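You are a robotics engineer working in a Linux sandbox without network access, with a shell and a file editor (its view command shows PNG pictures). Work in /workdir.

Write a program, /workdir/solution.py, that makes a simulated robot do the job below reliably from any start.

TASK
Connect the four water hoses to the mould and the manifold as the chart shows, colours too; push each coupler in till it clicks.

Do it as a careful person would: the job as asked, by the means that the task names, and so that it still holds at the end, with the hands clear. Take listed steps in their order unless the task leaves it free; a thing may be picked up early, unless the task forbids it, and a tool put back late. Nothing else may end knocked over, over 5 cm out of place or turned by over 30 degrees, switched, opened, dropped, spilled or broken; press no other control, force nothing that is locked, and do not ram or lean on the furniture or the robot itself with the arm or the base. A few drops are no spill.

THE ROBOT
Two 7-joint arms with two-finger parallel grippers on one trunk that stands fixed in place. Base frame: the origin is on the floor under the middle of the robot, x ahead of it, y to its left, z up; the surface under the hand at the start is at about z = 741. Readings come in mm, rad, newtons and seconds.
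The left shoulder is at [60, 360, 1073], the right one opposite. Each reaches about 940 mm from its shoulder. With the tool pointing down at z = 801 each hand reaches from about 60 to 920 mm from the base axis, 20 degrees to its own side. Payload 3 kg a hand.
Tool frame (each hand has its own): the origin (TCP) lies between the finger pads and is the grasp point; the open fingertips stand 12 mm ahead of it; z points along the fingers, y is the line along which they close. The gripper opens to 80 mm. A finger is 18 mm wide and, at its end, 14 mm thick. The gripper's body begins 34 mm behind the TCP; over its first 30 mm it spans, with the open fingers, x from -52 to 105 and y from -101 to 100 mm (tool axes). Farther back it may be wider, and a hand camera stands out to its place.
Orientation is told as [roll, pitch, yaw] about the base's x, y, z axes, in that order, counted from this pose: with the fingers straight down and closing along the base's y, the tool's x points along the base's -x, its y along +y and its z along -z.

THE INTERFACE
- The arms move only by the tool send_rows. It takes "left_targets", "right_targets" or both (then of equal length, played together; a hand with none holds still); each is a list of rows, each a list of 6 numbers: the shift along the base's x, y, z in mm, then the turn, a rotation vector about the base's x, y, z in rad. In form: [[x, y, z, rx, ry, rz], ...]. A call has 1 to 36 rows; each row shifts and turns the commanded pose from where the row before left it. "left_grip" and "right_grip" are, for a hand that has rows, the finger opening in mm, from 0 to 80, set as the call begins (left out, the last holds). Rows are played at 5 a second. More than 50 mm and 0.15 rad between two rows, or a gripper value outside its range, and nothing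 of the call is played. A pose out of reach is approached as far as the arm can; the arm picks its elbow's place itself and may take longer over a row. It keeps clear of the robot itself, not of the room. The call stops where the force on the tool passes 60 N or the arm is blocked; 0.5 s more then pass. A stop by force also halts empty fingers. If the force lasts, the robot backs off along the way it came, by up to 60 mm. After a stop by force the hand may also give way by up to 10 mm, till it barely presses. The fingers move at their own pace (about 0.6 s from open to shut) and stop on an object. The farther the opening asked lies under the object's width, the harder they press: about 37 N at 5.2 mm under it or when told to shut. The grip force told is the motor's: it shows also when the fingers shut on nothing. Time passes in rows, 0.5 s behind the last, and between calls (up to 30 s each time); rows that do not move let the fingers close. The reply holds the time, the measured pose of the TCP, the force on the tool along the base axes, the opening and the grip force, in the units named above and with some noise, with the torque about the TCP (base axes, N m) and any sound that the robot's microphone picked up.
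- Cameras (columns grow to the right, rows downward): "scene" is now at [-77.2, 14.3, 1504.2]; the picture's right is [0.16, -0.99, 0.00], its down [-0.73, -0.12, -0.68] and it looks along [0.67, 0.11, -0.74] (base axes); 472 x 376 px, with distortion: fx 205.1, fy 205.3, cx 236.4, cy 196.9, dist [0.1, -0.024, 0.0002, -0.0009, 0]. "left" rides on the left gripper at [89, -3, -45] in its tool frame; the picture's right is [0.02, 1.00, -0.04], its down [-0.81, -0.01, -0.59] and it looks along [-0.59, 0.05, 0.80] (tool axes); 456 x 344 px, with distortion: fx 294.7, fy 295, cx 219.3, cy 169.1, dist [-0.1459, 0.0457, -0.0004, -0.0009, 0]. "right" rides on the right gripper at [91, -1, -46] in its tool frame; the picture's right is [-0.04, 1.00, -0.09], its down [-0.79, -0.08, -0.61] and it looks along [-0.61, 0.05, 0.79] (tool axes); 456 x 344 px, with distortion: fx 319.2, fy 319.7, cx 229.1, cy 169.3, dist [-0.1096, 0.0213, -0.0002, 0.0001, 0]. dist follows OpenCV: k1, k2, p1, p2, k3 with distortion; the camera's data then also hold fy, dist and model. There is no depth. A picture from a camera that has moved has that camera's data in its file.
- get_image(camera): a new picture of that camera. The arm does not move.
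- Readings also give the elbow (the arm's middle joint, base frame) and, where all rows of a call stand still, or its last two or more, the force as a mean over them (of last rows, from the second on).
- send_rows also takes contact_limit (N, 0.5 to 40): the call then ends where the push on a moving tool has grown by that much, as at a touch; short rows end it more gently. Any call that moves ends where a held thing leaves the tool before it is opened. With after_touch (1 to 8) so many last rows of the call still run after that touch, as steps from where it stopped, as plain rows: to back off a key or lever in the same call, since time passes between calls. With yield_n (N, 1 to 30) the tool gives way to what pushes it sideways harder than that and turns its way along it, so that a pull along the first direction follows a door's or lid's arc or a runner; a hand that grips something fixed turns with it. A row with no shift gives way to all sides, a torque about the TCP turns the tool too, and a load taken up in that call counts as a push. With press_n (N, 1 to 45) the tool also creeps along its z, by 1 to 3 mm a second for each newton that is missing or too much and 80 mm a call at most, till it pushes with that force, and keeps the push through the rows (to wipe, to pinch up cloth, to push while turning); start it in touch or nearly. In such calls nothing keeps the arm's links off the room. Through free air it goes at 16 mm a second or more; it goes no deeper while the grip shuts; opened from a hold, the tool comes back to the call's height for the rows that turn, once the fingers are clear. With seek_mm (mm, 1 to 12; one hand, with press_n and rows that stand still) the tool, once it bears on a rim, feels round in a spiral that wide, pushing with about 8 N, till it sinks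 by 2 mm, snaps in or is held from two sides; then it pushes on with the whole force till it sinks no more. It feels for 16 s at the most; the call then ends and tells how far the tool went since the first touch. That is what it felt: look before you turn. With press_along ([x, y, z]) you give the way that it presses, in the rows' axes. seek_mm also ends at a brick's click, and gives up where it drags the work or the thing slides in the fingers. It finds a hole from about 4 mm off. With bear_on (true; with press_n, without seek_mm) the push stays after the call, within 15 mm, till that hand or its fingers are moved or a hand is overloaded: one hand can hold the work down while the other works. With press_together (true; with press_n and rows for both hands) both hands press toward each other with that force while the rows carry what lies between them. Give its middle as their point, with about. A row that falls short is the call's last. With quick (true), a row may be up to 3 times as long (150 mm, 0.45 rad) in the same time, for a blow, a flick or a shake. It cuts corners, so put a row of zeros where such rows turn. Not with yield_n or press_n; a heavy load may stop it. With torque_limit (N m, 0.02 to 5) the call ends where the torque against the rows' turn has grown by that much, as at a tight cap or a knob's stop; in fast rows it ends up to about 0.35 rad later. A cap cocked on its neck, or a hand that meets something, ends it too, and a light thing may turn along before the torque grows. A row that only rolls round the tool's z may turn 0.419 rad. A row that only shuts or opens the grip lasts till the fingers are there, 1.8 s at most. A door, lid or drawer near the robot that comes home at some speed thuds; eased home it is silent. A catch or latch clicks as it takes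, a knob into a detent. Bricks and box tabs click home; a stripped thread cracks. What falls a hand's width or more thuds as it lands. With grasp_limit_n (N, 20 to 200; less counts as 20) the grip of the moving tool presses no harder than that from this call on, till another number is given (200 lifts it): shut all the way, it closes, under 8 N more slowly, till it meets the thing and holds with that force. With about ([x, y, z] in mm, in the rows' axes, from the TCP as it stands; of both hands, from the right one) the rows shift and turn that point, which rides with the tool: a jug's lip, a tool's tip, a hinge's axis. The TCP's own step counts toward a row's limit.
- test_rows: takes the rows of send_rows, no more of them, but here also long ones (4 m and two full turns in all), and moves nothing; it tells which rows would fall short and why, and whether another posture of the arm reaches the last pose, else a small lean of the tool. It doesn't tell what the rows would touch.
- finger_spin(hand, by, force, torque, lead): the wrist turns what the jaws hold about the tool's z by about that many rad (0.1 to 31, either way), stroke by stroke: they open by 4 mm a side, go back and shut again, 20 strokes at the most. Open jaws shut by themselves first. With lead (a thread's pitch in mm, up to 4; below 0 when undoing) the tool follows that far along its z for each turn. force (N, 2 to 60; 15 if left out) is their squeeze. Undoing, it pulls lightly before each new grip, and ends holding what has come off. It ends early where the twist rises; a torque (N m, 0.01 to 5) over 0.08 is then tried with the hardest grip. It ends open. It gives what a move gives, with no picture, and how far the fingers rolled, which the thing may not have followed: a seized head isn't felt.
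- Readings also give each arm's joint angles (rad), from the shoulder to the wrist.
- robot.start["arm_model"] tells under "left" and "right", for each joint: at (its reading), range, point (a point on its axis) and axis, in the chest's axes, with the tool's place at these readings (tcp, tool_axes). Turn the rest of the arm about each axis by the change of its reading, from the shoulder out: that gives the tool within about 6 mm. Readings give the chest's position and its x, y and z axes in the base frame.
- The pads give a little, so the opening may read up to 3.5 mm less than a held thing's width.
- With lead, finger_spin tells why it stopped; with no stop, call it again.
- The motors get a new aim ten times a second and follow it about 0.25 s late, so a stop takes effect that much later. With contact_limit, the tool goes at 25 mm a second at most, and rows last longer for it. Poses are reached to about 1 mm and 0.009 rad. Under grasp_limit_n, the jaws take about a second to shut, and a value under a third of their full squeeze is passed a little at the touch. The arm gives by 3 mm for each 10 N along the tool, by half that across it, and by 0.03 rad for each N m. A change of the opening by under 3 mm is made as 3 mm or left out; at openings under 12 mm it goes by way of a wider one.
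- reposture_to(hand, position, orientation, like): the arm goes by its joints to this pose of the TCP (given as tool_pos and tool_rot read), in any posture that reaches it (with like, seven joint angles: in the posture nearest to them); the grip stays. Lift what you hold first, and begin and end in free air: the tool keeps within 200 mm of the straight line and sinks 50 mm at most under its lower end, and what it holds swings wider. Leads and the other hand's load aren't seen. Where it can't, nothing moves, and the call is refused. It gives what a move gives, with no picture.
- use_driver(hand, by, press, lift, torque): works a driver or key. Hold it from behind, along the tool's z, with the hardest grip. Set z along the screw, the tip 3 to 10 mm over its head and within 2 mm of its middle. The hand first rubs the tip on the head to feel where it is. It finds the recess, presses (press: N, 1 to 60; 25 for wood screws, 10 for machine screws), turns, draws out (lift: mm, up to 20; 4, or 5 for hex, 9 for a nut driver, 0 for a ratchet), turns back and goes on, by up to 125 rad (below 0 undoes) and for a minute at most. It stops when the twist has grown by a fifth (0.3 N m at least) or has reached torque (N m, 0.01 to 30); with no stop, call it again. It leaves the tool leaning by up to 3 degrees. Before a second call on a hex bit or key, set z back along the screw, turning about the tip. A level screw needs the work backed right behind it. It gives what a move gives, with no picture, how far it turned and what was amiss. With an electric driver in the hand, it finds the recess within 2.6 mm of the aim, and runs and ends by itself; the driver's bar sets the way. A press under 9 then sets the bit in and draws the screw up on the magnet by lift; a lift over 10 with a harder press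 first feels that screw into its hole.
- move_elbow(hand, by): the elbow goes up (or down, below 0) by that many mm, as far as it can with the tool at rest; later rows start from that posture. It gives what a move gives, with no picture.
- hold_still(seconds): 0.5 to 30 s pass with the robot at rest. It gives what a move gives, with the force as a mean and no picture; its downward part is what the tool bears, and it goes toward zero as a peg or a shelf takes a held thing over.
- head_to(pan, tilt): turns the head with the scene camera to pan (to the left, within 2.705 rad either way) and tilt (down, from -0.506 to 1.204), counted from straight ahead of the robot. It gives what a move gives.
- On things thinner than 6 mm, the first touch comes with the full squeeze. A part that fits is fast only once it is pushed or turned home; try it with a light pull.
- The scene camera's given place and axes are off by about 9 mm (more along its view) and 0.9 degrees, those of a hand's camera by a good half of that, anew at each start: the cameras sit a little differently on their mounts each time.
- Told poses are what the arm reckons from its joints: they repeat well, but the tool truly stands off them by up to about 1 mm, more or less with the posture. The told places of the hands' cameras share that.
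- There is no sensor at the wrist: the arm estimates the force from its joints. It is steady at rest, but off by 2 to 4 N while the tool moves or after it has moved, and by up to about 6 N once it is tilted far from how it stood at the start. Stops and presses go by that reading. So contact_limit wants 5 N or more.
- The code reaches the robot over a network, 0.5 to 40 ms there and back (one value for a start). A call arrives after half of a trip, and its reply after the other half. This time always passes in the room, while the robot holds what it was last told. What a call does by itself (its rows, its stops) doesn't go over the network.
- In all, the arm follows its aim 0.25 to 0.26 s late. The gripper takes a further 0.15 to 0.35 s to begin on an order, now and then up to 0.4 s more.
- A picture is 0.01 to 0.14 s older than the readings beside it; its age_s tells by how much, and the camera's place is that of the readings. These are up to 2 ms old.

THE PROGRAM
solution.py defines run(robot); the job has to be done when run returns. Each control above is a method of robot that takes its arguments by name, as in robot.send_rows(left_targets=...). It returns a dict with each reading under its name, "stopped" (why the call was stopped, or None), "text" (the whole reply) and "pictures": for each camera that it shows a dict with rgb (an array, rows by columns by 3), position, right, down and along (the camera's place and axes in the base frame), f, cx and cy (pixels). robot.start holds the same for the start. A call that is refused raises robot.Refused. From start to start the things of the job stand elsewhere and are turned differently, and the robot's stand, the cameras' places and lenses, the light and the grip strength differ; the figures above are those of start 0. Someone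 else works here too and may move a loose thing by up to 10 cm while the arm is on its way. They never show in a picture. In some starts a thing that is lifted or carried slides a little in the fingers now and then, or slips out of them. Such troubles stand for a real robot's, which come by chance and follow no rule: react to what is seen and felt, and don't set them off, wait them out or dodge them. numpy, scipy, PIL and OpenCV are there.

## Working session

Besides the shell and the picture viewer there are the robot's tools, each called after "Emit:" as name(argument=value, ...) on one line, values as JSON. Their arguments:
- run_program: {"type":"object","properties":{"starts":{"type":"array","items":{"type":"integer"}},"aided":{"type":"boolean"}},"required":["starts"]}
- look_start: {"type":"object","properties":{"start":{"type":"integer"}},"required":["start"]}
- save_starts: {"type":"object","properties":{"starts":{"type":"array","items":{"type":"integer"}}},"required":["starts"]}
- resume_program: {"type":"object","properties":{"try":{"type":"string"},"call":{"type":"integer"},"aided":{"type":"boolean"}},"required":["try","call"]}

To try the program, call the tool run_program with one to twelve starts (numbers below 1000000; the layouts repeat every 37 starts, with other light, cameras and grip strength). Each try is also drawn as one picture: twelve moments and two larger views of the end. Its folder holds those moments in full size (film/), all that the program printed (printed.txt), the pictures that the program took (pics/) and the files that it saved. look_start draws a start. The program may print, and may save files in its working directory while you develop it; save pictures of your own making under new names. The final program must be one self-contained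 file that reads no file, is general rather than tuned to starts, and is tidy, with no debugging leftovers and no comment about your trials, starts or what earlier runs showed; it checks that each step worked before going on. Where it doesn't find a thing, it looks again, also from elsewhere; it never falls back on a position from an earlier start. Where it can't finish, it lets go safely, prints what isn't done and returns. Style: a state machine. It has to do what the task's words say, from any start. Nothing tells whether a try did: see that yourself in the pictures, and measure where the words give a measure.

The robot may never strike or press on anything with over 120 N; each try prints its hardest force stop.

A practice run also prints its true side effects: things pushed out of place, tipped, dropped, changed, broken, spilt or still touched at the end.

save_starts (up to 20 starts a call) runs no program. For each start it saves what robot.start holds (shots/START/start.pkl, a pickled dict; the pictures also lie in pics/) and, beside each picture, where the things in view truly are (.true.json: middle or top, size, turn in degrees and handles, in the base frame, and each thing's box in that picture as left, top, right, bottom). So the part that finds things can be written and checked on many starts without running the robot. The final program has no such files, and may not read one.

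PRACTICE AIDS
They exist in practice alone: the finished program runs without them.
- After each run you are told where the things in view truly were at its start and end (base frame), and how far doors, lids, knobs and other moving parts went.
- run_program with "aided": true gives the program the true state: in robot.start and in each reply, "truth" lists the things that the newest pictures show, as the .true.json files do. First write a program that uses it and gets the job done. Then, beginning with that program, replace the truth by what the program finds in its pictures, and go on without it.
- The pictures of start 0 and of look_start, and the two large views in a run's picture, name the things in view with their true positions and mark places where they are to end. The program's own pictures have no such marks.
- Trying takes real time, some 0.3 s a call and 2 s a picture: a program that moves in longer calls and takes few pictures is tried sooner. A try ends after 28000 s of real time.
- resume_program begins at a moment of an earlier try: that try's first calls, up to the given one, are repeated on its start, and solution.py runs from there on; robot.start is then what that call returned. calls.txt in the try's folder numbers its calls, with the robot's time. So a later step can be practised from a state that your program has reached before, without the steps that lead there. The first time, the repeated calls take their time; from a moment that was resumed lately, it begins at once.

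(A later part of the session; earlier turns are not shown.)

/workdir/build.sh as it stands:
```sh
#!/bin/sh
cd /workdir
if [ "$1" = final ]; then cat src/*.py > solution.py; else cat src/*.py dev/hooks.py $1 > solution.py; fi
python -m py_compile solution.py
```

View /workdir/v/e.png

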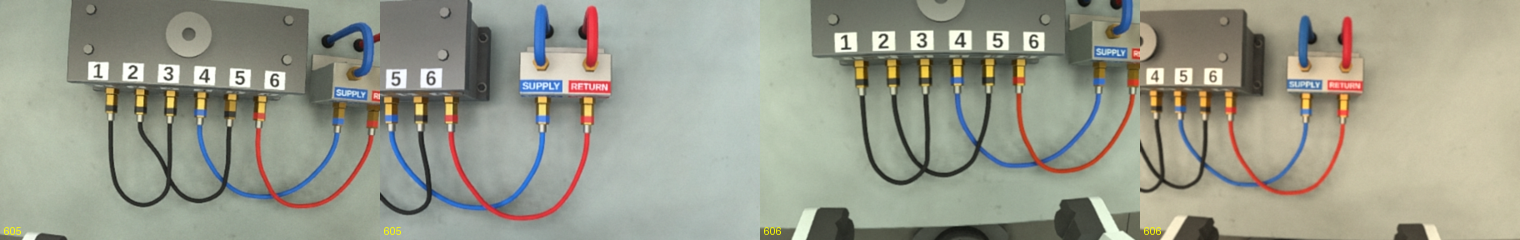

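```bash
cd /workdir && cat src/70_job.py
```

```text
# ---------------------------------------------------------------- the job

MOULD_LOOKS = [(450, 60), (450, 220), (450, -100), (560, 60), (350, 60), (560, 260), (560, -140), (350, 260)]
# In the station's frame: x, y, z and the tool's yaw, pitch and roll in degrees.
PORT_LOOKS = [(-110, 0, 185, 0, -10, 0), (-75, 0, 110, 0, -13, 0), (-115, 70, 145, -35, -13, 0),
              (-115, -70, 145, 35, -13, 0), (-75, 25, 145, 0, -13, 25), (-75, -25, 145, 0, -13, -25),
              (-65, 0, 95, 0, -33, 0), (-70, 0, 185, 0, 12, 0)]
CHART_LOOKS = [(-50, 0), (-130, 0), (-50, 100), (-50, -100), (-130, 160), (-130, -160)]
MANIFOLD_LOOKS = [(-110, -215), (-110, -300), (-160, -260), (-80, -260), (-140, -380)]
SURVEY_LOOKS = {"left": [(-50, 330), (-95, 0)], "right": [(-50, -540), (-95, -290)]}
SURVEY_SHIFTS = [(0, 0), (-70, -60), (60, 70)]
COUPLER_WIDTHS, ASKEW_WIDTHS, HOSE_WIDTHS = (15, 21), (15, 36), (3, 9)      # what the closed fingers may read
LYING_SPREAD, HELD_SPREAD = (4, 4, 6, 0.15, 0.1, 0.2, 0.02), (3, 1, 3, 0.02, 0.02, 0.3, 0.001)    # see fit_coupler
WIDE_OPEN, TOW_LIMIT = 80.0, 15.0           # mm; N
HARDEST_PUSH, ARM_STIFFNESS = 54.0, 5.0     # N; N for each mm, at the most
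TRIAL_PULL, FERRULE_BACK = 4.0, 32.0
MOST_MOVES, MOST_SETBACKS = 45, 30


class Job:
    """The state machine: each state does one step, checks it and returns the next state."""

    def __init__(self, robot):
        self.robot = robot
        self.sounds = []
        self.arms = self.left, self.right = [Arm(robot, name, self.sounds) for name in ("left", "right")]
        self.arm = self.left
        self.station = self.circuit = self.move = None
        self.mould_looks = iter(MOULD_LOOKS * 2)    # those still to be tried
        self.fresh_look = self.find_mould           # the state to go on from after a setback
        self.sightings = []
        self.planners = []
        self.chance = np.random.default_rng(0)
        self.held = None            # the coupler in the fingers, and the hand's pose when it was there
        self.trail = []             # the poses passed since the fingers closed
        self.target = None          # port, colour, and where the TCP is when that coupler is home
        self.latched = 0            # how many couplers were heard to snap in, and not to pop out again
        self.seated = {}            # port: colour
        self.unsure = {}            # port: (gap, colour) of a coupler that is in it but perhaps not home
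        self.failures = []          # where a hold came to nothing
        self.moves = self.setbacks = 0
        self.shifts = 0             # hoses laid down since a coupler went home
        self.surveys = 0            # since a move worked
        self.vain_surveys = 0       # since a move was chosen

    def run(self):
        state = self.find_mould
        while state:
            try:
                state = state()
            except (Setback, self.robot.Refused, ValueError) as trouble:
                print(f"Setback: {trouble}")
                self.setbacks += 1
                state = self.recover if self.setbacks <= MOST_SETBACKS else self.finish
            except GiveUp as trouble:
                print(f"Giving up: {trouble}")
                state = self.finish

    # ---- helpers

    def rise(self, arm):
        if arm.pose.point[2] < ROUGH_BENCH_Z + 190:
            arm.go(arm.pose.at(at_height(arm.pose.point, ROUGH_BENCH_Z + 200)), step=20)

    def park(self, arm):
        if np.linalg.norm(arm.pose.point - arm.park.point) > 20:
            self.rise(arm)
            if not arm.go(arm.pose.at(arm.park.point)):
                arm.take_posture(PARK_POSTURES[0])

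    def use(self, arm):
        """Work with this arm, the other one out of its way."""
        self.park(self.left if arm is self.right else self.right)
        self.arm = arm
        return arm

    def get_ready(self, arm, poses, least_ease):
        """Bring the arm into the posture from which it best gets through the poses; False if it can't."""
        ease = arm.linkage.ease(PARK_POSTURES, [arm.park, *poses])
        if ease.max() < least_ease:
            return False
        self.park(self.use(arm))
        return arm.take_posture(PARK_POSTURES[np.minimum(ease, 0.3).argmax()]) and arm.can_go(*poses)

    def look_from(self, arm, x, y, z, yaw, pitch, roll=0):
        pose = Pose(self.station.world([x, y, z]), self.station.heading + yaw * DEG, pitch * DEG, roll * DEG)
        if not arm.go(pose) and arm.is_cramped:
            self.park(arm)
            arm.take_posture(PARK_POSTURES[0])
            arm.go(pose.at(at_height(pose.point, PARK[2])), pose)
        return arm.look()

    def measure_ports(self, arm, middle, wanted):
        """Look at the ports round y = middle from all sides, and fit their places and the camera's mount."""
        for aside in (0, -30, 30):
            for x, y, *rest in PORT_LOOKS:
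                picture = self.look_from(arm, x, y + middle + aside, *rest)
                holes = [locate_hole(picture, port, self.station.left) for port in self.station.ports]
                self.sightings += [(picture, port, pixel) for port, pixel in enumerate(holes) if pixel is not None]
                ports, misses = adjust(self.station.ports, self.sightings, self.arms)
                self.station = Station(ports)
            good = [port for (picture, port, _), miss in zip(self.sightings, misses) if picture.arm is arm and miss < 1]
            if all(good.count(port) >= 3 for port in wanted):
                return
        raise Setback("the ports could not be measured")

    def grip_at(self, grasp, least, most):
        """Go gently to the pose and close the fingers on something between these widths."""
        arm = self.arm
        if not any(arm.go(grasp.shifted(lift * UP), step=4, contact_limit=9) for lift in (0.0, 1.2)):
            raise Setback("the fingers did not get down beside it")
        arm.trim()
        self.trail = [arm.pose]
        if not least < arm.set_grip(0) < most or arm.reply["stopped"]:
            raise Setback(f"the fingers closed to {arm.width:.1f} mm")

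    @property
    def has_snapped(self):
        return self.sounds[-1:] == ["snap"]

    def strain(self, steps):
        """Aim into the port by these steps, then ease off again; returns how far the hand went."""
        arm, inward = self.arm, self.station.inward
        start, depth = arm.pose.point, 0.0
        for step in steps:
            depth += step
            if not arm.play([[*(step / 5 * inward), 0, 0, 0]] * 5 + arm.REST * 2) or self.has_snapped:
                break
        went = (arm.pose.point - start) @ inward
        if not arm.reply["stopped"]:
            arm.play([[*((went - depth) / 2 * inward), 0, 0, 0]] * 2 + arm.REST)
        return went

    def push(self):
        """Push harder and harder; True if the coupler has snapped in."""
        self.strain((HARDEST_PUSH - np.linalg.norm(self.arm.force)) / ARM_STIFFNESS for _ in range(5))
        return self.has_snapped

    def let_go(self, way, play=8.0):
        """Open a little, draw the fingers clear along way, then open wide and rise."""
        arm = self.arm
        arm.set_grip(max(GRIP_OPENING + 1, arm.width + play))
        self.trail = []
        arm.go(arm.pose.shifted(way), step=12)
        arm.set_grip(WIDE_OPEN)
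        self.rise(arm)

    def put_down(self):
        """Lay what the hand holds on free bench, and end with the hand raised and open."""
        arm, trail = self.arm, self.trail
        if len(trail) > 1 and arm.width > 3:
            arm.go(*self.move.planner.way_back(trail + [arm.pose]), step=5, turn=0.1, contact_limit=TOW_LIMIT)
            arm.go(arm.pose.at(at_height(arm.pose.point, self.station.bench_z + LAY_HEIGHT)), step=5, contact_limit=8)
        if trail:
            self.let_go(40 * UP)
        else:
            self.rise(arm)
            arm.set_grip(WIDE_OPEN)

    # ---- states

    def find_mould(self):
        """Look for the mould's row of six ports, and measure them."""
        arm = self.use(self.left)
        arm.mount_error = np.zeros(6)
        for x, y in self.mould_looks:
            arm.go(Pose(np.array([x, y, ROUGH_BENCH_Z + 360]), 0.0, -10 * DEG), grip=WIDE_OPEN)
            row = find_port_row(arm.look())
            if row is not None:
                self.station, self.sightings = Station(row), []
                self.measure_ports(arm, 20, range(6))
                return self.study_chart
        raise GiveUp("the mould is not to be seen")

    def study_chart(self):
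        """Read which colour is to join which ports."""
        for x, y in CHART_LOOKS:
            self.circuit = read_chart(self.look_from(self.left, x, y, 290, 0, -38))
            if self.circuit and tuple(colour for colour, *_ in self.circuit) == HOSES:
                return self.find_manifold
        raise Setback("the chart could not be read")

    def find_manifold(self):
        """Look for the supply and the return port under their blue and red labels, and measure them."""
        arm, station = self.use(self.right), self.station
        arm.go(Pose(station.world([-150, -250, 300]), station.heading, 0.0), grip=WIDE_OPEN)
        found = {}
        for x, y in MANIFOLD_LOOKS:
            picture = self.look_from(arm, x, y, 185, 0, -10)
            for socket in find_sockets(picture, station.world([0, -350, PORT_HEIGHT]), station.left, 180):
                found.setdefault(label_colour(picture, socket, station.left), socket)
            if "blue" in found and "red" in found:
                self.station = Station(np.r_[station.ports[:6], [found["blue"], found["red"]]])
                self.measure_ports(arm, self.station.port_ys[5:].mean() + 18, (6, 7))
                self.fresh_look = self.survey
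                return self.survey
        raise Setback("the manifold was not to be seen")

    def survey(self):
        """Look over the whole bench, from elsewhere if the last look led to nothing, and check the seated couplers."""
        pictures = []
        shift = SURVEY_SHIFTS[self.surveys % len(SURVEY_SHIFTS)]
        self.surveys += 1
        for arm in sorted(self.arms, key=lambda arm: arm is not self.arm):
            here = self.station.local(self.use(arm).pose.point)
            for x, y in sorted(np.add(SURVEY_LOOKS[arm.name], shift), key=lambda look: abs(look[1] - here[1])):
                pictures.append(self.look_from(arm, x, y, 390, -180 * arm.side, 30))
        self.check_seats(pictures)
        if len(self.seated) == len(self.station.ports):
            return self.finish
        if self.moves >= MOST_MOVES:
            raise GiveUp("too many attempts")
        if self.unsure:
            return self.grip_in_port
        self.planners = self.plan_for(Bench(pictures, self.station, self.seated))
        return self.choose

    def check_seats(self, pictures):
        """See which couplers are in their ports.  If fewer are latched, those that may be loose are unsure."""
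        present = {}
        for colour, *ports in self.circuit:
            for port in ports:
                gap, clarity = seat_gap(pictures, self.station, port, colour)
                if clarity > (0.3 if port in self.seated else 0.55):
                    present[port] = gap, colour
        self.latched += self.sounds.count("snap") - self.sounds.count("pop")
        if self.unsure and self.sounds[-1:] != ["pop"]:
            self.latched = max(self.latched, len(self.seated))      # a pull by hand outweighs the count
        self.sounds.clear()
        sure = [port for port in present if port in self.seated or len(present) <= self.latched]
        self.seated = {port: present[port][1] for port in sure if len(sure) <= self.latched}
        self.unsure = {port: state for port, state in present.items() if port not in self.seated}

    def plan_for(self, bench):
        """A planner for each hose that is still to be connected."""
        loose, connected = {}, []
        for colour in COLOURS:
            pairs = [tuple(ports) for wanted, *ports in self.circuit if wanted == colour]
            free, begun, done = ([pair for pair in pairs if sum(port in self.seated for port in pair) == count]
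                                 for count in range(3))
            anchors = {port: pair for pair in begun for port in pair if port in self.seated}
            connected += [bench.connected_hose(colour, pair) for pair in done]
            for hose in bench.loose_hoses(colour, anchors, len(free)):
                loose[hose] = anchors.get(hose.anchor) or max(free)
        for hose in loose:
            hose.burdens = [other for other in loose if bench.lies_under(hose, other)]
        return [Planner(hose, sorted(pair, key=lambda port: -self.station.port_ys[port]),
                        [other for other in [*loose, *connected] if other is not hose],
                        self.station, self.seated, self.arms, self.failures, self.chance)
                for hose, pair in loose.items()]

    def choose(self):
        """Choose the next move; if a coupler is missing or nothing can be done, look again from elsewhere."""
        seen = len(self.seated) + sum(len(planner.hose.in_sight) for planner in self.planners)
        if self.planners and (seen == len(self.station.ports) or self.vain_surveys):
            least_ease = 0.05 if self.vain_surveys or self.shifts > 2 else 0.15
            for move in itertools.islice(best_moves(self.planners, self.shifts), 80):
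                if self.get_ready(move.hold.arm, move.poses, least_ease):
                    self.move, self.vain_surveys = move, 0
                    self.moves += 1
                    if move.hold.coupler:
                        return self.take_coupler
                    return self.rake if move.hold.piece is None else self.take_hose
            self.failures.clear()
        self.vain_surveys += 1
        if self.vain_surveys > 2 * len(SURVEY_SHIFTS):
            raise GiveUp("no loose coupler can be found or reached")
        return self.survey

    def take_coupler(self):
        """Measure the coupler from close by, and grip it."""
        arm, move, expected = self.arm, self.move, self.move.hold.coupler
        arm.must_go(move.grasp.shifted(200 * UP), move.grasp.shifted(110 * UP), grip=move.hold.opening)
        high = arm.look()
        hidden = np.maximum(self.station.cover(high, self.seated), high.finger_cover())
        found = [coupler for _, coupler in find_couplers(high, expected.centre[2], hidden)
                 if coupler.colour == expected.colour and np.linalg.norm(coupler.centre - expected.centre) < 14
                 and abs(wrap(coupler.heading - expected.heading)) < 20 * DEG]
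        if not found:
            raise Setback("the coupler is not where it was")
        arm.must_go(move.grasp.shifted(45 * UP), step=15)
        coupler, match = fit_coupler(found[0], [high, arm.look()], LYING_SPREAD)
        if match < 0.68 or np.linalg.norm((coupler.centre - expected.centre)[:2]) > 14:
            raise Setback("the coupler is not to be seen clearly")
        if abs(coupler.rise) < 5 * DEG and coupler.centre[2] < expected.centre[2] + 1.5:
            coupler = replace(coupler, centre=at_height(coupler.centre, expected.centre[2]), rise=0.0)

        heading = arm.heading(move.grasp) + wrap(coupler.heading - expected.heading)
        grasp = grip_on(arm, coupler, heading, move.grasp.pitch)
        grasp.pitch = min(grasp.pitch, 36 * DEG)
        if move.planner.room(arm, grasp, move.hold.opening) < 3:
            grasp.pitch = move.grasp.pitch
        arm.must_go(grasp.shifted(28 * UP), step=8)
        arm.trim(0.8)
        self.grip_at(grasp, *(ASKEW_WIDTHS if move.port is None else COUPLER_WIDTHS))
        pose = arm.pose
        across = pose.axes[:, 1]
        centre = coupler.centre - across * ((coupler.centre - pose.point) @ across)
        self.held = replace(coupler, centre=centre, heading=arm.heading(pose)), pose
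        return self.carry

    def take_hose(self):
        """Find the piece of hose from two sides, and grip it."""
        arm, move, bench_z = self.arm, self.move, self.station.bench_z
        arm.must_go(move.grasp.shifted(200 * UP), grip=WIDE_OPEN)
        pictures = []
        for aside in (-30, 30):
            arm.must_go(move.grasp.shifted(125 * UP + aside * move.grasp.axes[:, 1]))
            pictures.append(arm.look())
        shift = locate_hose(pictures, move.planner.hose.colour, move.hold.piece, bench_z)
        if shift is None:
            raise Setback("the hose is not where it was")
        grasp = pinch_on(arm, move.hold.piece.mean(0) + shift, arm.heading(move.grasp), move.grasp.pitch, bench_z)
        if move.planner.room(arm, grasp, move.hold.opening) < 2:
            raise Setback("there is no room to grip the hose")
        arm.must_go(grasp.shifted(100 * UP), grasp.shifted(30 * UP), step=15, grip=move.hold.opening)
        self.grip_at(grasp, *HOSE_WIDTHS)
        return self.carry

    def rake(self):
        """Set the shut fingers down behind the hose, and draw it away from the ports."""
        arm, move = self.arm, self.move
        arm.must_go(move.grasp.shifted(200 * UP), move.grasp.shifted(80 * UP), grip=0)
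        arm.trim(0.8)
        arm.must_go(move.grasp, move.route[-1], step=5, contact_limit=10)
        return self.lay_down

    def carry(self):
        """Follow the route, as long as nothing pulls and the fingers keep their hold."""
        arm, width = self.arm, self.arm.width
        for pose in self.move.route:
            arm.must_go(pose, step=10, turn=0.1, contact_limit=TOW_LIMIT)
            self.trail.append(pose)
            if arm.width < min(width - 3.5, COUPLER_WIDTHS[0]):
                raise Setback("it slipped out of the fingers")
        return self.lay_down if self.move.port is None else self.line_up

    def lay_down(self):
        """Lower the hose to the bench and let go."""
        self.arm.go(self.move.poses[-1], step=5, contact_limit=8)
        self.let_go(40 * UP)
        self.shifts += 1
        self.surveys = 0
        return self.survey

    def line_up(self):
        """See how the coupler sits in the fingers, and bring its spigot before the port."""
        arm, station = self.arm, self.station
        coupler, grasp = self.held
        picture = arm.look()
        pose = arm.pose
        coupler, match = fit_coupler(coupler.carried(grasp, pose), [picture], HELD_SPREAD)
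        if match < 0.85:
            raise Setback("the coupler has slid in the fingers")
        level = Pose(pose.point, pose.yaw + wrap(station.heading - coupler.heading),
                     np.clip(pose.pitch - coupler.rise, 20 * DEG, 38 * DEG))
        mouth = level.shifted(station.ports[self.move.port] - coupler.carried(pose, level).point(TIP))
        self.target = self.move.port, coupler.colour, mouth.point + (TIP - HEX_FRONT) * station.inward
        self.trail.append(mouth.shifted(-30 * station.inward + 10 * UP))
        arm.must_go(self.trail[-1], step=12)
        arm.must_go(mouth.shifted(-5 * station.inward), step=5, contact_limit=TOW_LIMIT)
        arm.trim()
        return self.push_in

    def grip_in_port(self):
        """Take hold of the unsure coupler that stands out farthest."""
        station = self.station
        self.moves += 1
        port = max(self.unsure, key=self.unsure.get)
        gap, colour = self.unsure[port]
        coupler = station.seated_coupler(port, colour, max(gap, 0))
        arm = min(self.arms, key=lambda arm: np.linalg.norm(arm.shoulder - coupler.centre))
        grasp = grip_on(arm, coupler, station.heading, LEANS[0])
        above = grasp.shifted(200 * UP - 40 * station.inward)
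        if not self.get_ready(arm, [above, grasp], 0.0):
            raise Setback("the port is out of reach")
        arm.must_go(above, grip=GRIP_OPENING)
        arm.must_go(grasp.shifted(30 * UP - 5 * station.inward), step=15)
        self.grip_at(grasp, *COUPLER_WIDTHS)
        self.target = port, colour, grasp.point + max(gap, 0) * station.inward
        return self.try_pull

    def try_pull(self):
        """A coupler that bears a light pull is latched; one that follows it is pushed in again."""
        is_loose = self.strain([-TRIAL_PULL]) < -TRIAL_PULL / 3 or "pop" in self.sounds
        return self.push_in if is_loose else self.release

    def push_in(self):
        """Feel for the hole and push."""
        arm, inward = self.arm, self.station.inward
        for _ in range(2):
            arm.play(arm.REST * 3, press_n=30, press_along=inward.tolist(), seek_mm=5)
            if self.has_snapped:
                return self.release
            if arm.width < 12:
                raise Setback("it slipped out of the fingers")
            if (self.target[2] - arm.pose.point) @ inward < 8:
                return self.push_home
        raise Setback("the spigot did not find the hole")

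    def push_home(self):
        """Push till the coupler snaps in, which it may do only as the fingers open."""
        if not self.push():
            self.arm.set_grip(GRIP_OPENING)
        return self.release if self.has_snapped else self.push_at_collar

    def push_at_collar(self):
        """The fingers may slide before the coupler snaps in: shut them on its ferrule and push at its collar."""
        arm, station = self.arm, self.station
        behind = station.seated_coupler(self.target[0], gap=FERRULE_BACK)
        arm.must_go(grip_on(arm, behind, station.heading, LEANS[0]), step=5)
        arm.trim()
        if arm.set_grip(0) > HOSE_WIDTHS[0] and self.push():
            return self.release
        raise Setback("the coupler did not snap in")

    def release(self):
        """Let go of the coupler that is home."""
        port, colour, _ = self.target
        self.seated[port] = colour
        self.shifts = self.surveys = 0
        self.let_go(45 * UP - 12 * self.station.inward, play=0.0)
        return self.survey

    def recover(self):
        """Put down what is held and begin anew with a look."""
        if self.move:
            self.failures.append(self.move.grasp.point)
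        self.put_down()
        return self.fresh_look

    def finish(self):
        """Take the hands clear and tell what is not done."""
        try:
            self.put_down()
            for arm in self.arms:
                self.park(arm)
        except self.robot.Refused as trouble:
            print(f"The hands could not be parked: {trouble}")
        names = [*"123456", "SUPPLY", "RETURN"]
        undone = [f"{colour} hose to {names[port]}" for colour, *ports in self.circuit or () for port in ports
                  if port not in self.seated]
        if self.circuit and not undone:
            print("All four hoses are connected.")
        else:
            print("Not done:", ", ".join(undone) or "all four hoses")


def run(robot):
    Job(robot).run()
```

```bash
cd /workdir && cat /tmp/t3.py; cat dev/whyf.py; cat src/58_chain.py
```

```text
import sys; sys.path.insert(0,'/workdir/dev')
from why import *
R=pickle.load(open('/tmp/tow.pkl','rb'))
def planner(x):
    Q=S.Planner.__new__(S.Planner); Q.hose=types.SimpleNamespace(colour=x['colour'],anchor=x['anchor']); Q.chain=x['chain']; return Q
for x in R:
    Q=planner(x); pl=x['places'].copy(); pl[0]=x['chain'][x['node']]; held=np.array([x['node']])
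    x['hist']=Q.follow(x['chain'][None],held,pl[None])[:,0]
    x['pred']=Q.follow(x['hist'][-1:],held,np.full((1,2),np.nan))[-1,0]
    x['real']=min(x['cands'],key=lambda c:np.abs(c-x['pred']).mean())
if __name__=='__main__':
  for x in sorted(R,key=lambda x:(-abs(x['skew'])*(0<x['node']<14))):
    if x['anchor'] is None and x['colour']!='black':
        e=(x['real']-x['pred'])[[0,14]]
        print(x['folder'][:3],x['folder'][9:],x['i'],'n',x['node'],'skew %.0f lean %.0f'%(x['skew'],x['lean']),'depths',(-x['places'].real).round(),'pred',(-x['pred'][[0,14]].real).round(),'toedge',(-e.real).round(),'err',np.abs(e).round())
"""whyf.py FOLDER x y z heading k seated... : planner on survey k of a final-build run"""
import sys; sys.path.insert(0,'/workdir/dev')
from why import *
import json
def final(folder,x,y,z,h,k,seated):
    inw=S.direction(h*DEG); left=np.cross(S.UP,inw)
    st=S.Station(np.array([[x,y,z]+11.5*inw+(py-120)*left for py in (120,72,24,-24,-72,-120,-257,-323)]))
    fs=sorted(glob.glob(f'/workdir/runs/{folder}/pics/*.png'),key=lambda f:int(f.split('/')[-1].split('_')[0]))
    sv=[f for f in fs[20:] if json.load(open(f[:-4]+'.json'))['position'][2]>st.bench_z+390][4*k:4*k+4]
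    ps=[frompng(f) for f in sv]
    for p,f in zip(ps,sv):
        a=ARMS['right' in f]; p.arm.__dict__.update(camera_axes=a.camera_axes,camera_place=a.camera_place)
    for f in fs[fs.index(sv[-1])+1:][:3]: print(f.split('/')[-1],st.local(np.array(json.load(open(f[:-4]+'.json'))['position'])).round())
    J=S.Job.__new__(S.Job); J.station=st; J.circuit=CIRCUIT; J.seated={p:c for c,*q in CIRCUIT for p in q if p in seated}; J.arms=ARMS; J.failures=[]; J.chance=np.random.default_rng(0)
    return dict(st=st,pics=ps,seated=J.seated),J,J.plan_for(S.Bench(ps,st,J.seated))
if __name__=='__main__':
    a=sys.argv; d,J,Ps=final(a[1],*map(float,a[2:6]),int(a[6]),list(map(int,a[7:])))
    im=mosaic(d)
    for P in Ps: cline(im,P.chain,(255,255,255)); print(P.hose.colour,len(P.hose.in_sight),np.round(P.chain[[0,7,14]]))
    for seed in range(4):
        for P in Ps: P.chance=np.random.default_rng(seed)
        for k,m in enumerate(S.itertools.islice(S.best_moves(Ps,0),80)):
            if ease(m)>=.05:
                print('  chosen',k,show(m)); cline(im,np.array([d['st'].flat(p.point) for p in m.route]),(0,255,255)); cline(im,predict(m.planner,m),(0,255,0)); break
    mont([im],1)
# ---------------------------------------------------------------- how a hose follows the hand
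# A hose is taken as a springy chain seen from above: a row of nodes x + iy in the
# station's frame, the first and the last of them its couplers.

NODES, MIDDLE, ENDS, LEG_STEPS = 15, 7, [0, 14], 16
BENDING, COUPLER_DRAG, HELD_DRAG = 1e7, 390.0, 1e6      # counted in the drag of 1 mm of hose on the bench
HANGING_BENDING = {"black": 1e7, "blue": 5e6, "red": 5e6}   # where it hangs from the hand, a long hose gives more
KEPT_BEND = {"black": 2.3, "blue": 0.7, "red": 0.7}     # the bend that a hose tends to, against the one it lies in


def link_angles(chains):
    return np.unwrap(np.angle(np.diff(chains)))


def relaxed_angles(chains, colour):
    """The links' angles, from the first on, where nothing strains the hose: it has a set bend in its middle."""
    angles = link_angles(chains)
    bend = np.clip(KEPT_BEND[colour] * (angles[..., -1:] - angles[..., :1]), -np.pi, np.pi)
    return bend * ndtr(np.linspace(-3.6, 3.6, NODES - 1))


def stepped(corners):
    """Rows of values at the corners of ways, as steps by rows."""
    return np.concatenate([np.linspace(start, end, LEG_STEPS + 1)[1:] for start, end in zip(corners.T, corners.T[1:])])


def slide(chains, colour, bending, aims):
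    """The chains at first and after each step; aims has each step's places of the held nodes, NaN for the others."""
    lengths, angles, relaxed = np.abs(np.diff(chains)), link_angles(chains), relaxed_angles(chains, colour)
    bends = np.diff(np.eye(NODES + 1)[2:], axis=0)
    spring = bending / lengths.mean() * bends.T @ bends
    held = ~np.isnan(aims[0])
    drag = np.where(held, HELD_DRAG, np.r_[COUPLER_DRAG, [lengths.mean()] * (NODES - 2), COUPLER_DRAG])

    history, slip = [chains], np.ones(chains.shape)
    slope = np.empty((len(chains), NODES, NODES + 1), complex)
    slope[..., :2] = 1, 1j
    for aim in aims:
        rest = np.where(held, aim, chains)
        for _ in range(4):
            slope[..., 2:] = np.tri(NODES, NODES - 1, -1) * (1j * np.diff(chains))[:, None]
            pull = (slope.conj() * (drag / np.maximum(slip, 0.3))[..., None]).swapaxes(1, 2)
            load = (pull @ (chains - rest)[..., None]).real + ((angles - relaxed) @ spring[2:])[..., None]
            change = np.linalg.solve((pull @ slope).real + spring, -load)[..., 0]
            change /= np.maximum(np.abs(change[:, 2:]).max(1, keepdims=True) / 0.3, 1)
            angles = angles + change[:, 2:]
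            chains = np.cumsum(np.c_[chains[:, 0] + change[:, :2] @ [1, 1j], lengths * np.exp(1j * angles)], axis=1)
            slip = np.abs(chains - rest)
        history.append(chains)
    return np.array(history)
```

```bash
cd /workdir && ./build.sh >/dev/null; python /tmp/t3.py | head -50; python dev/whyf.py 042_start615 703 322 786 3 6 5 7; ./build.sh final; cmp solution.py /tmp/sol_042_final.py && echo same
```

```text
020 37 0 n 6 skew 50 lean 0 depths [ 72. 130. 205. 229.] pred [161. 104.] toedge [31. 66.] err [32. 77.]
022 74 0 n 6 skew 50 lean 0 depths [ 74. 130. 205. 229.] pred [157. 103.] toedge [ 45. 136.] err [ 46. 143.]
023 111 0 n 6 skew 50 lean 0 depths [ 75. 130. 205. 229.] pred [157. 104.] toedge [44. 79.] err [45. 88.]
020 52 1 n 10 skew -25 lean 0 depths [105. 235. 229. 224.] pred [124. 209.] toedge [ 15. -29.] err [18. 30.]
020 56 1 n 2 skew 25 lean 0 depths [ 85. 190. 162. 134.] pred [139. 106.] toedge [-10.  11.] err [11. 31.]
022 83 0 n 3 skew 25 lean -15 depths [ 71. 161. 248. 207.] pred [238. 124.] toedge [-11.   4.] err [11.  4.]
022 96 0 n 2 skew 25 lean 0 depths [ 64. 161. 248. 207.] pred [228. 137.] toedge [-5.  0.] err [6. 4.]
023 132 0 n 12 skew 25 lean 0 depths [ 85. 160. 184. 208.] pred [140. 200.] toedge [-4. -3.] err [7. 5.]
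023 132 1 n 3 skew 25 lean 15 depths [ 84. 158. 150. 141.] pred [130.  95.] toedge [-1. 24.] err [ 2. 24.]
024 130 0 n 3 skew 25 lean 0 depths [ 92. 174. 161. 149.] pred [148. 105.] toedge [-6.  4.] err [6. 6.]
034 34 3 n 11 skew -25 lean -15 depths [ 68. 130. 172. 215.] pred [165. 179.] toedge [1. 2.] err [15.  3.]
034 36 2 n 3 skew -25 lean 0 depths [104. 165. 190. 215.] pred [155. 209.] toedge [15. 20.] err [17. 21.]
040 358 1 n 3 skew 25 lean 0 depths [ 93. 235. 205. 134.] pred [126. 112.] toedge [-12.  47.] err [12. 47.]
020 16 0 n 0 skew 0 lean 25 depths [ 89. 130. 189. 235.] pred [235. 172.] toedge [ 1. 14.] err [ 5. 15.]
020 37 3 n 11 skew 0 lean 0 depths [214. 235. 251. 233.] pred [195. 233.] toedge [ 4. -2.] err [4. 4.]
020 44 0 n 0 skew 0 lean 25 depths [ 96. 130. 153. 176.] pred [175.  78.] toedge [ 5. -4.] err [8. 4.]
020 44 3 n 14 skew 0 lean 25 depths [253. 235. 184. 134.] pred [234. 134.] toedge [-5. -5.] err [5. 6.]
020 49 0 n 0 skew 25 lean -15 depths [ 65. 130. 175. 219.] pred [219. 201.] toedge [1. 3.] err [2. 4.]
020 52 4 n 2 skew 0 lean 0 depths [152. 152. 186. 220.] pred [178. 180.] toedge [ -5. -15.] err [ 6. 15.]
020 55 0 n 14 skew 0 lean 25 depths [143. 145. 283. 189.] pred [113. 189.] toedge [-4.  0.] err [11.  6.]
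020 57 11 n 14 skew 0 lean 0 depths [111. 130. 145. 161.] pred [217. 161.] toedge [-44.   0.] err [45.  9.]
020 60 0 n 14 skew 0 lean 25 depths [120. 235. 323. 146.] pred [  7. 151.] toedge [ -4. 103.] err [ 31. 205.]
020 60 5 n 0 skew -50 lean 0 depths [ 95. 130. 167. 204.] pred [204. 167.] toedge [-0. 10.] err [ 3. 11.]
021 41 0 n 0 skew 25 lean 0 depths [ 72. 130. 283. 130.] pred [131. 106.] toedge [-7. 21.] err [30. 40.]
021 51 0 n 9 skew 0 lean 0 depths [ 95. 130. 175. 221.] pred [ 73. 144.] toedge [ 7. 17.] err [10. 18.]
021 59 2 n 0 skew 0 lean 25 depths [156. 157. 174. 190.] pred [190. 205.] toedge [ 1. -8.] err [ 5. 12.]
021 80 1 n 0 skew 50 lean 25 depths [ 75. 235. 266. 141.] pred [141. 120.] toedge [ 1. 17.] err [ 4. 19.]
021 89 0 n 14 skew 0 lean 25 depths [ 95. 130. 137. 144.] pred [ 71. 145.] toedge [-8. -4.] err [8. 8.]
021 89 3 n 0 skew 0 lean 0 depths [116. 130. 183. 236.] pred [236.  70.] toedge [  2. -16.] err [ 4. 33.]
021 94 3 n 0 skew 0 lean 0 depths [109. 130. 134. 139.] pred [139. 203.] toedge [ -1. -19.] err [ 6. 20.]
022 117 1 n 0 skew 50 lean 25 depths [ 72. 235. 242. 144.] pred [144. 131.] toedge [-5. 15.] err [ 7. 17.]
022 126 2 n 14 skew 50 lean 0 depths [ 91. 235. 288. 139.] pred [109. 140.] toedge [ 9. -1.] err [13.  4.]
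022 134 3 n 0 skew 25 lean 33 depths [ 94. 130. 172. 214.] pred [213. 194.] toedge [  4. -12.] err [ 5. 17.]
022 86 0 n 0 skew 25 lean 33 depths [ 65. 235. 234. 234.] pred [234. 226.] toedge [ 1. 25.] err [ 9. 35.]
022 92 2 n 0 skew 0 lean 25 depths [114. 130. 139. 149.] pred [149. 114.] toedge [2. 5.] err [3. 7.]
022 95 0 n 14 skew 50 lean 33 depths [ 56. 235. 223. 212.] pred [145. 212.] toedge [ 8. -7.] err [31. 16.]
022 95 2 n 14 skew 50 lean -15 depths [ 44. 130. 158. 186.] pred [ 35. 186.] toedge [ 33. -12.] err [78. 30.]
022 95 5 n 0 skew 0 lean 25 depths [135. 134. 150. 166.] pred [166. 188.] toedge [0. 0.] err [ 4. 10.]
023 111 3 n 14 skew 0 lean 25 depths [183. 235. 203. 171.] pred [206. 171.] toedge [-1. -2.] err [8. 7.]
023 163 2 n 14 skew 50 lean 0 depths [ 91. 130. 271. 156.] pred [109. 156.] toedge [-3.  2.] err [8. 5.]
023 171 2 n 0 skew 0 lean 0 depths [143. 235. 206. 177.] pred [177. 207.] toedge [ -1. -34.] err [ 6. 36.]
023 42 0 n 0 skew 25 lean -15 depths [106. 235. 189. 143.] pred [144. 126.] toedge [-0. 20.] err [ 1. 27.]
023 81 0 n 0 skew 0 lean 25 depths [105. 130. 140. 150.] pred [150. 102.] toedge [ -1. -14.] err [ 9. 14.]
023 93 0 n 0 skew 50 lean 0 depths [ 69. 133. 191. 144.] pred [144. 105.] toedge [3. 5.] err [ 6. 16.]
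032 25 1 n 0 skew 50 lean 33 depths [ 32. 130. 136. 142.] pred [143.  44.] toedge [-4. 22.] err [ 4. 29.]
032 62 1 n 0 skew 50 lean 25 depths [ 33. 130. 136. 142.] pred [143.  49.] toedge [-9. 60.] err [34. 92.]
032 62 4 n 12 skew 0 lean 0 depths [217. 217. 221. 226.] pred [217. 203.] toedge [8. 1.] err [8. 4.]
034 34 5 n 11 skew 0 lean 0 depths [113. 130. 180. 230.] pred [112. 214.] toedge [17. -4.] err [21.  5.]
034 71 3 n 0 skew 25 lean 0 depths [101. 130. 323. 186.] pred [186. 135.] toedge [-1. 60.] err [ 1. 63.]
040 72 2 n 8 skew 0 lean 0 depths [136. 235. 212. 189.] pred [113. 217.] toedge [-16. -70.] err [16. 71.]
295_left.png [-144.  -25.  161.]
298_left.png [-157.   33.  160.]
321_left.png [-39.  -7. 476.]
blue 1 [-169.-277.j -100. -65.j   -6.+138.j]
black 2 [ -77.+282.j -250.+344.j  -74.+401.j]
black 2 [-116.-532.j -268.-425.j  -84.-384.j]
  chosen 0 2.9 L blue n8 port None lean 30 open 49 -86,-35@10 -130,-35@10 -267,-61@80 -213,-88@87
  chosen 0 2.6 L blue n6 port None lean -15 open 29 -112,-95@95 -130,-95@95 -283,-104@77 -166,-114@78
  chosen 0 2.7 R blue n6 port None lean -15 open 29 -112,-95@-265 -235,-95@-265 -283,-119@-278 -147,-144@-276
  chosen 0 2.7 L blue n8 port None lean -15 open 49 -86,-35@190 -235,-35@190 -210,-60@257 -186,-85@263
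same
```

```bash
cd /workdir && cat dev/why.py; cat dev/sub.py; cat build.sh
```

```text
"""why.py folder i ... : what the planner makes of survey i"""
import sys; sys.path.insert(0,'/workdir/dev')
from offline import *
def setup(folder,i):
    d=load(sorted(glob.glob(f'/workdir/runs/{folder}/sv*.pkl'))[i])
    J=S.Job.__new__(S.Job); J.station=d['st']; J.circuit=CIRCUIT; J.seated=d['seated']; J.arms=ARMS; J.failures=d['failures']; J.chance=np.random.default_rng(0)
    return d,J,J.plan_for(S.Bench(d['pics'],d['st'],d['seated']))
def show(m):
    st=m.planner.station
    return f"{m.cost:.1f} {m.hold.arm.name[0].upper()} {m.planner.hose.colour} n{m.hold.node} port {m.port} lean {m.grasp.pitch/DEG:.0f} open {m.hold.opening:.0f} "+' '.join(f"{st.flat(p.point).real:.0f},{st.flat(p.point).imag:.0f}@{(m.hold.arm.heading(p)-st.heading)/DEG:.0f}" for p in m.route)
def ease(m): a=m.hold.arm; return a.linkage.ease(S.PARK_POSTURES,[a.park,*m.poses]).max()
if __name__=='__main__':
    ims=[]
    for a in sys.argv[1:]:
        if not a.lstrip('-').isdigit(): folder=a; continue
        d,J,Ps=setup(folder,int(a)); print('==',folder,a,d['seated']); im=mosaic(d)
        for P in Ps: cline(im,P.chain,(255,255,255))
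        P=min(Ps,key=S.Planner.place_in_line)
        print(P.hose.colour,P.hose.anchor,'len %.0f'%S.length_of(P.hose.path),'holds',[(h.arm.name[0],h.node) for h in P.holds(P.seen_ends,S.LEANS,[0],[0])],sorted({h.node for h in P.holds([*P.seen_ends,*range(2,13)],S.TOW_LEANS,S.SKEWS)}))
        for name,ms in (('plug',list(P.plugs())),('relay',P.relayings(.4))):
            ms.sort(key=lambda m:m.cost); print(' ',name,len(ms))
            for m in ms[:1]: print('    raw',show(m),P.is_passable(m))
            for m in S.itertools.islice(S.ranked(ms),3): print('    ok ',show(m),'ease %.2f'%ease(m))
        for k,m in enumerate(S.itertools.islice(S.best_moves(Ps,0),80)):
            if ease(m)>=.15:
                print('  chosen',k,show(m)); cline(im,np.array([d['st'].flat(p.point) for p in m.route]),(0,255,255)); cline(im,predict(m.planner,m),(0,255,0)); break
        cv2.putText(im,f'{folder[9:]} #{a}',(4,14),0,.5,(0,255,255),1); ims.append(im)
    mont(ims,3)
def sub(f,a,b,n=1):
    f={'h':'src/10_head.py','p':'src/20_picture.py','a':'src/30_arm.py','o':'src/40_ports.py','c':'src/50_coupler.py','s':'src/55_survey.py','n':'src/58_chain.py','P':'src/60_plan.py','J':'src/70_job.py'}.get(f,f)
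    s=open(f).read(); assert s.count(a)>=1,(f,a); open(f,'w').write(s.replace(a,b) if n==0 else s.replace(a,b,n))
#!/bin/sh
cd /workdir
if [ "$1" = final ]; then cat src/*.py > solution.py; else cat src/*.py dev/hooks.py $1 > solution.py; fi
python -m py_compile solution.py
```

View /workdir/v/m.png

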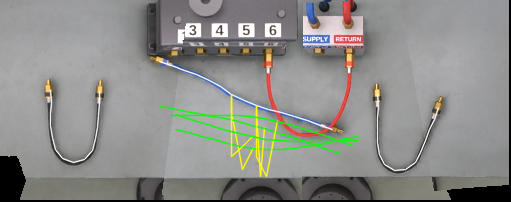

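```bash
cd /workdir && ls runs/04[2-5]_start615; cat runs/042_start615/printed.txt; grep -n BENCH_DEPTH src/10_head.py src/55_survey.py | head; wc -l runs/04[2-5]_start615/calls.txt; head -5 runs/045_start615/calls.txt; cat dev/hooks.py
```

```text
runs/042_start615:
calls.txt
film
film.png
pics
printed.txt
solution.py

runs/043_start615:
calls.txt
film
film.png
pics
printed.txt
solution.py

runs/044_start615:
calls.txt
film
film.png
pics
printed.txt
solution.py

runs/045_start615:
calls.txt
film
film.png
pics
printed.txt
solution.py
Giving up: no loose coupler can be found or reached
Not done: blue hose to 4, blue hose to SUPPLY
src/10_head.py:43:BENCH_DEPTH = 280.0         # of bench in front of the ports
src/55_survey.py:92:                      if -BENCH_DEPTH - 40 < station.flat(coupler.centre).real < 2 * CHART_DEPTH]
  650 runs/042_start615/calls.txt
  273 runs/043_start615/calls.txt
  272 runs/044_start615/calls.txt
  274 runs/045_start615/calls.txt
 1469 total
1 3.6 s send_rows
2 5.9 s send_rows
3 6.6 s send_rows
4 6.6 s get_image
5 9.0 s send_rows


# ================= dev hooks
import pickle, time, traceback
np.set_printoptions(precision=1, suppress=True, linewidth=200)
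_L = open('log.txt', 'w'); _J = None; _T = {}; _N = [0]
def log(*a): print(*a, file=_L, flush=True)
def _c(c): return f"{c.colour[:3]}{_J.station.local(c.centre)} h{wrap(c.heading-_J.station.heading)/DEG:.1f} r{c.rise/DEG:.1f} ro{c.roll/DEG:.0f} s{c.scale:.3f}"
def _pk(p): return dict(p.__dict__, arm=p.arm.name, maps=None, grey=None, rgb=np.clip(p.rgb.round(), 1, 255).astype(np.uint8))
def _arms(): return {a.name: dict(mount_error=a.mount_error, camera_axes=a.camera_axes, camera_place=a.camera_place) for a in _J.arms}
class _R:
    def __init__(s, r): s.r = r; s.start = r.start; s.Refused = r.Refused; s.n = 0; s.truth = []
    def __getattr__(s, k):
        def f(**kw):
            s.n += 1; o = getattr(s.r, k)(**kw)
            if k in ('send_rows', 'reposture_to'):
                a = kw.get('hand') or ('left' if 'left_targets' in kw else 'right')
                print(s.n, k[:4], a[0], *o[a+'_joint angles'], '|', *o[a+'_tool_pos'], '|', *o[a+'_force'], '|', o[a+'_width'], file=_Q, flush=True)
                if k != 'send_rows' and np.abs(np.subtract(o[a+'_joint angles'], kw['like'])).max() > 0.1: log('    reposture', a, kw['like'], o[a+'_joint angles'])
                if 'press_n' in kw and not o.get('heard'): log('    ', [l for l in o['text'].split('\n') if not re.match('left|right|chest|head|clock|heard', l)])
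            if o.get('truth'): s.truth = o['truth']
            if k == 'test_rows':
                if 'fall short' in o['text']: log('    test:', o['text'][:160])
            elif k != 'get_image' and (o.get('stopped') or o.get('heard') or 'press_n' in kw):
                a = _J.arm.name
                log(f"    call {s.n} stopped={str(o.get('stopped')).split('): ')[-1].split('; the comm')[0]} heard={o.get('heard')} F={o.get(a+'_force')} at {_J.station.local(o[a+'_tool_pos']) if _J.station else ''} w={o[a+'_width']}")
            return o
        return f
_fit = fit_coupler
def fit_coupler(g, ps, spread):
    c, q = _fit(g, ps, spread)
    t = [(_J.station.local(t['centre']), round(wrap((t['yaw']+90)*DEG-_J.station.heading)/DEG), t['tilt']) for t in _J.robot.truth if 'coupler' in t['name'] and 'yaw' in t and np.linalg.norm(t['centre']-c.centre) < 12]
    log('    fit', _c(g), '->', _c(c), f'q{q:.2f}', *(t[0] if t else ()))
    pickle.dump(dict(pts=_J.station.ports, arms=_arms(), pics=[_pk(p) for p in ps], guess=g.__dict__, fit=c.__dict__), open(f'fit{_J.robot.n:04d}.pkl', 'wb'))
    return c, q
_BM = Bench.__init__
def _bm(s, ps, st, seated):
    pickle.dump(dict(pts=st.ports, arms=_arms(), pics=[_pk(p) for p in ps], seated=dict(seated), failures=list(_J.failures)), open(f'sv{_J.robot.n:04d}.pkl', 'wb')); _BM(s, ps, st, seated)
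Bench.__init__ = _bm
_lh = locate_hose
def locate_hose(ps, c, piece, z):
    r = _lh(ps, c, piece, z); log('    hose', _J.station.local(piece.mean(0)), r); return r
MOST_MOVES, MOST_SETBACKS = 32, 12
_G = []; _sg = seat_gap; _Q = open('joints.txt', 'w')
def seat_gap(ps, st, port, c):
    g, q = _sg(ps, st, port, c)
    if q > 0.15: _G.append(f'{port}:{g:.1f}/{q:.2f}')
    return g, q
def print(*a, **k):
    import builtins
    builtins.print(*([str(x)[:70] for x in a] if not k else a), **k)
def _wrap(name):
    f = getattr(Job, name)
    def g(s):
        t = time.process_time(); n = s.robot.n
        try: r = f(s)
        except Exception as e:
            log(f'{n} {name} RAISED', repr(e), s.station.local(s.arm.pose.point) if s.station else ''); raise
        x = ''
        if name == 'survey': x = ' '.join(_G) + f' L{s.latched} S{len(s.seated)} U{len(s.unsure)}'; _G.clear()
        if name == 'choose' and r != s.survey:
            m = s.move; P = m.planner; st = s.station
            x = f"{m.hold.arm.name} {P.hose.colour} node {m.hold.node} anchor {P.hose.anchor} port {m.port} cost {m.cost:.1f} lean {m.grasp.pitch/DEG:.0f} skew {m.hold.kink/DEG if not m.hold.coupler else (m.hold.opening>30)*25+(m.hold.opening>50)*25:.0f} route " + ' '.join(f"{st.local(p.point)[:2].round().astype(int)}@{(m.hold.arm.heading(p)-st.heading)/DEG:.0f}" for p in m.route)
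            pickle.dump(dict(chain=P.chain, colour=P.hose.colour, anchor=P.hose.anchor, node=m.hold.node, port=m.port, cost=m.cost, arm=m.hold.arm.name, places=np.array([st.flat(p.point) for p in m.route]), heights=np.array([st.local(p.point)[2] for p in m.route]), turns=np.array([p.yaw-m.grasp.yaw for p in m.route])), open(f'mv{n:04d}.pkl', 'wb'))
        if name in ('take_coupler', 'take_hose'): x = f'w {s.arm.width}'
        if name == 'line_up': x = f'at {s.station.local(s.arm.pose.point)} pitch {s.arm.pose.pitch/DEG:.1f} F {s.arm.force} w {s.arm.width}'
        if name not in ('carry', 'push_in', 'lay_down'): log(f"{n} {name} t={s.arm.reply['clock']:.0f} cpu{time.process_time()-t:.0f}", x)
        return r
    setattr(Job, name, g)
for _n in 'find_mould study_chart find_manifold survey choose take_coupler take_hose rake carry lay_down line_up grip_in_port try_pull push_in push_home push_at_collar recover finish'.split(): _wrap(_n)
_ea = Linkage.ease
def ease(s, j, p):
    e = _ea(s, j, p); log('    ease', *[f'{x:.2f}' for x in e]); return e
Linkage.ease = ease
def run(robot):
    global _J
    _J = Job(_R(robot))
    try: _J.run()
    except Exception: log(traceback.format_exc()); raise
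    log('END moves', _J.moves, 'setbacks', _J.setbacks, 'seated', len(_J.seated))
```

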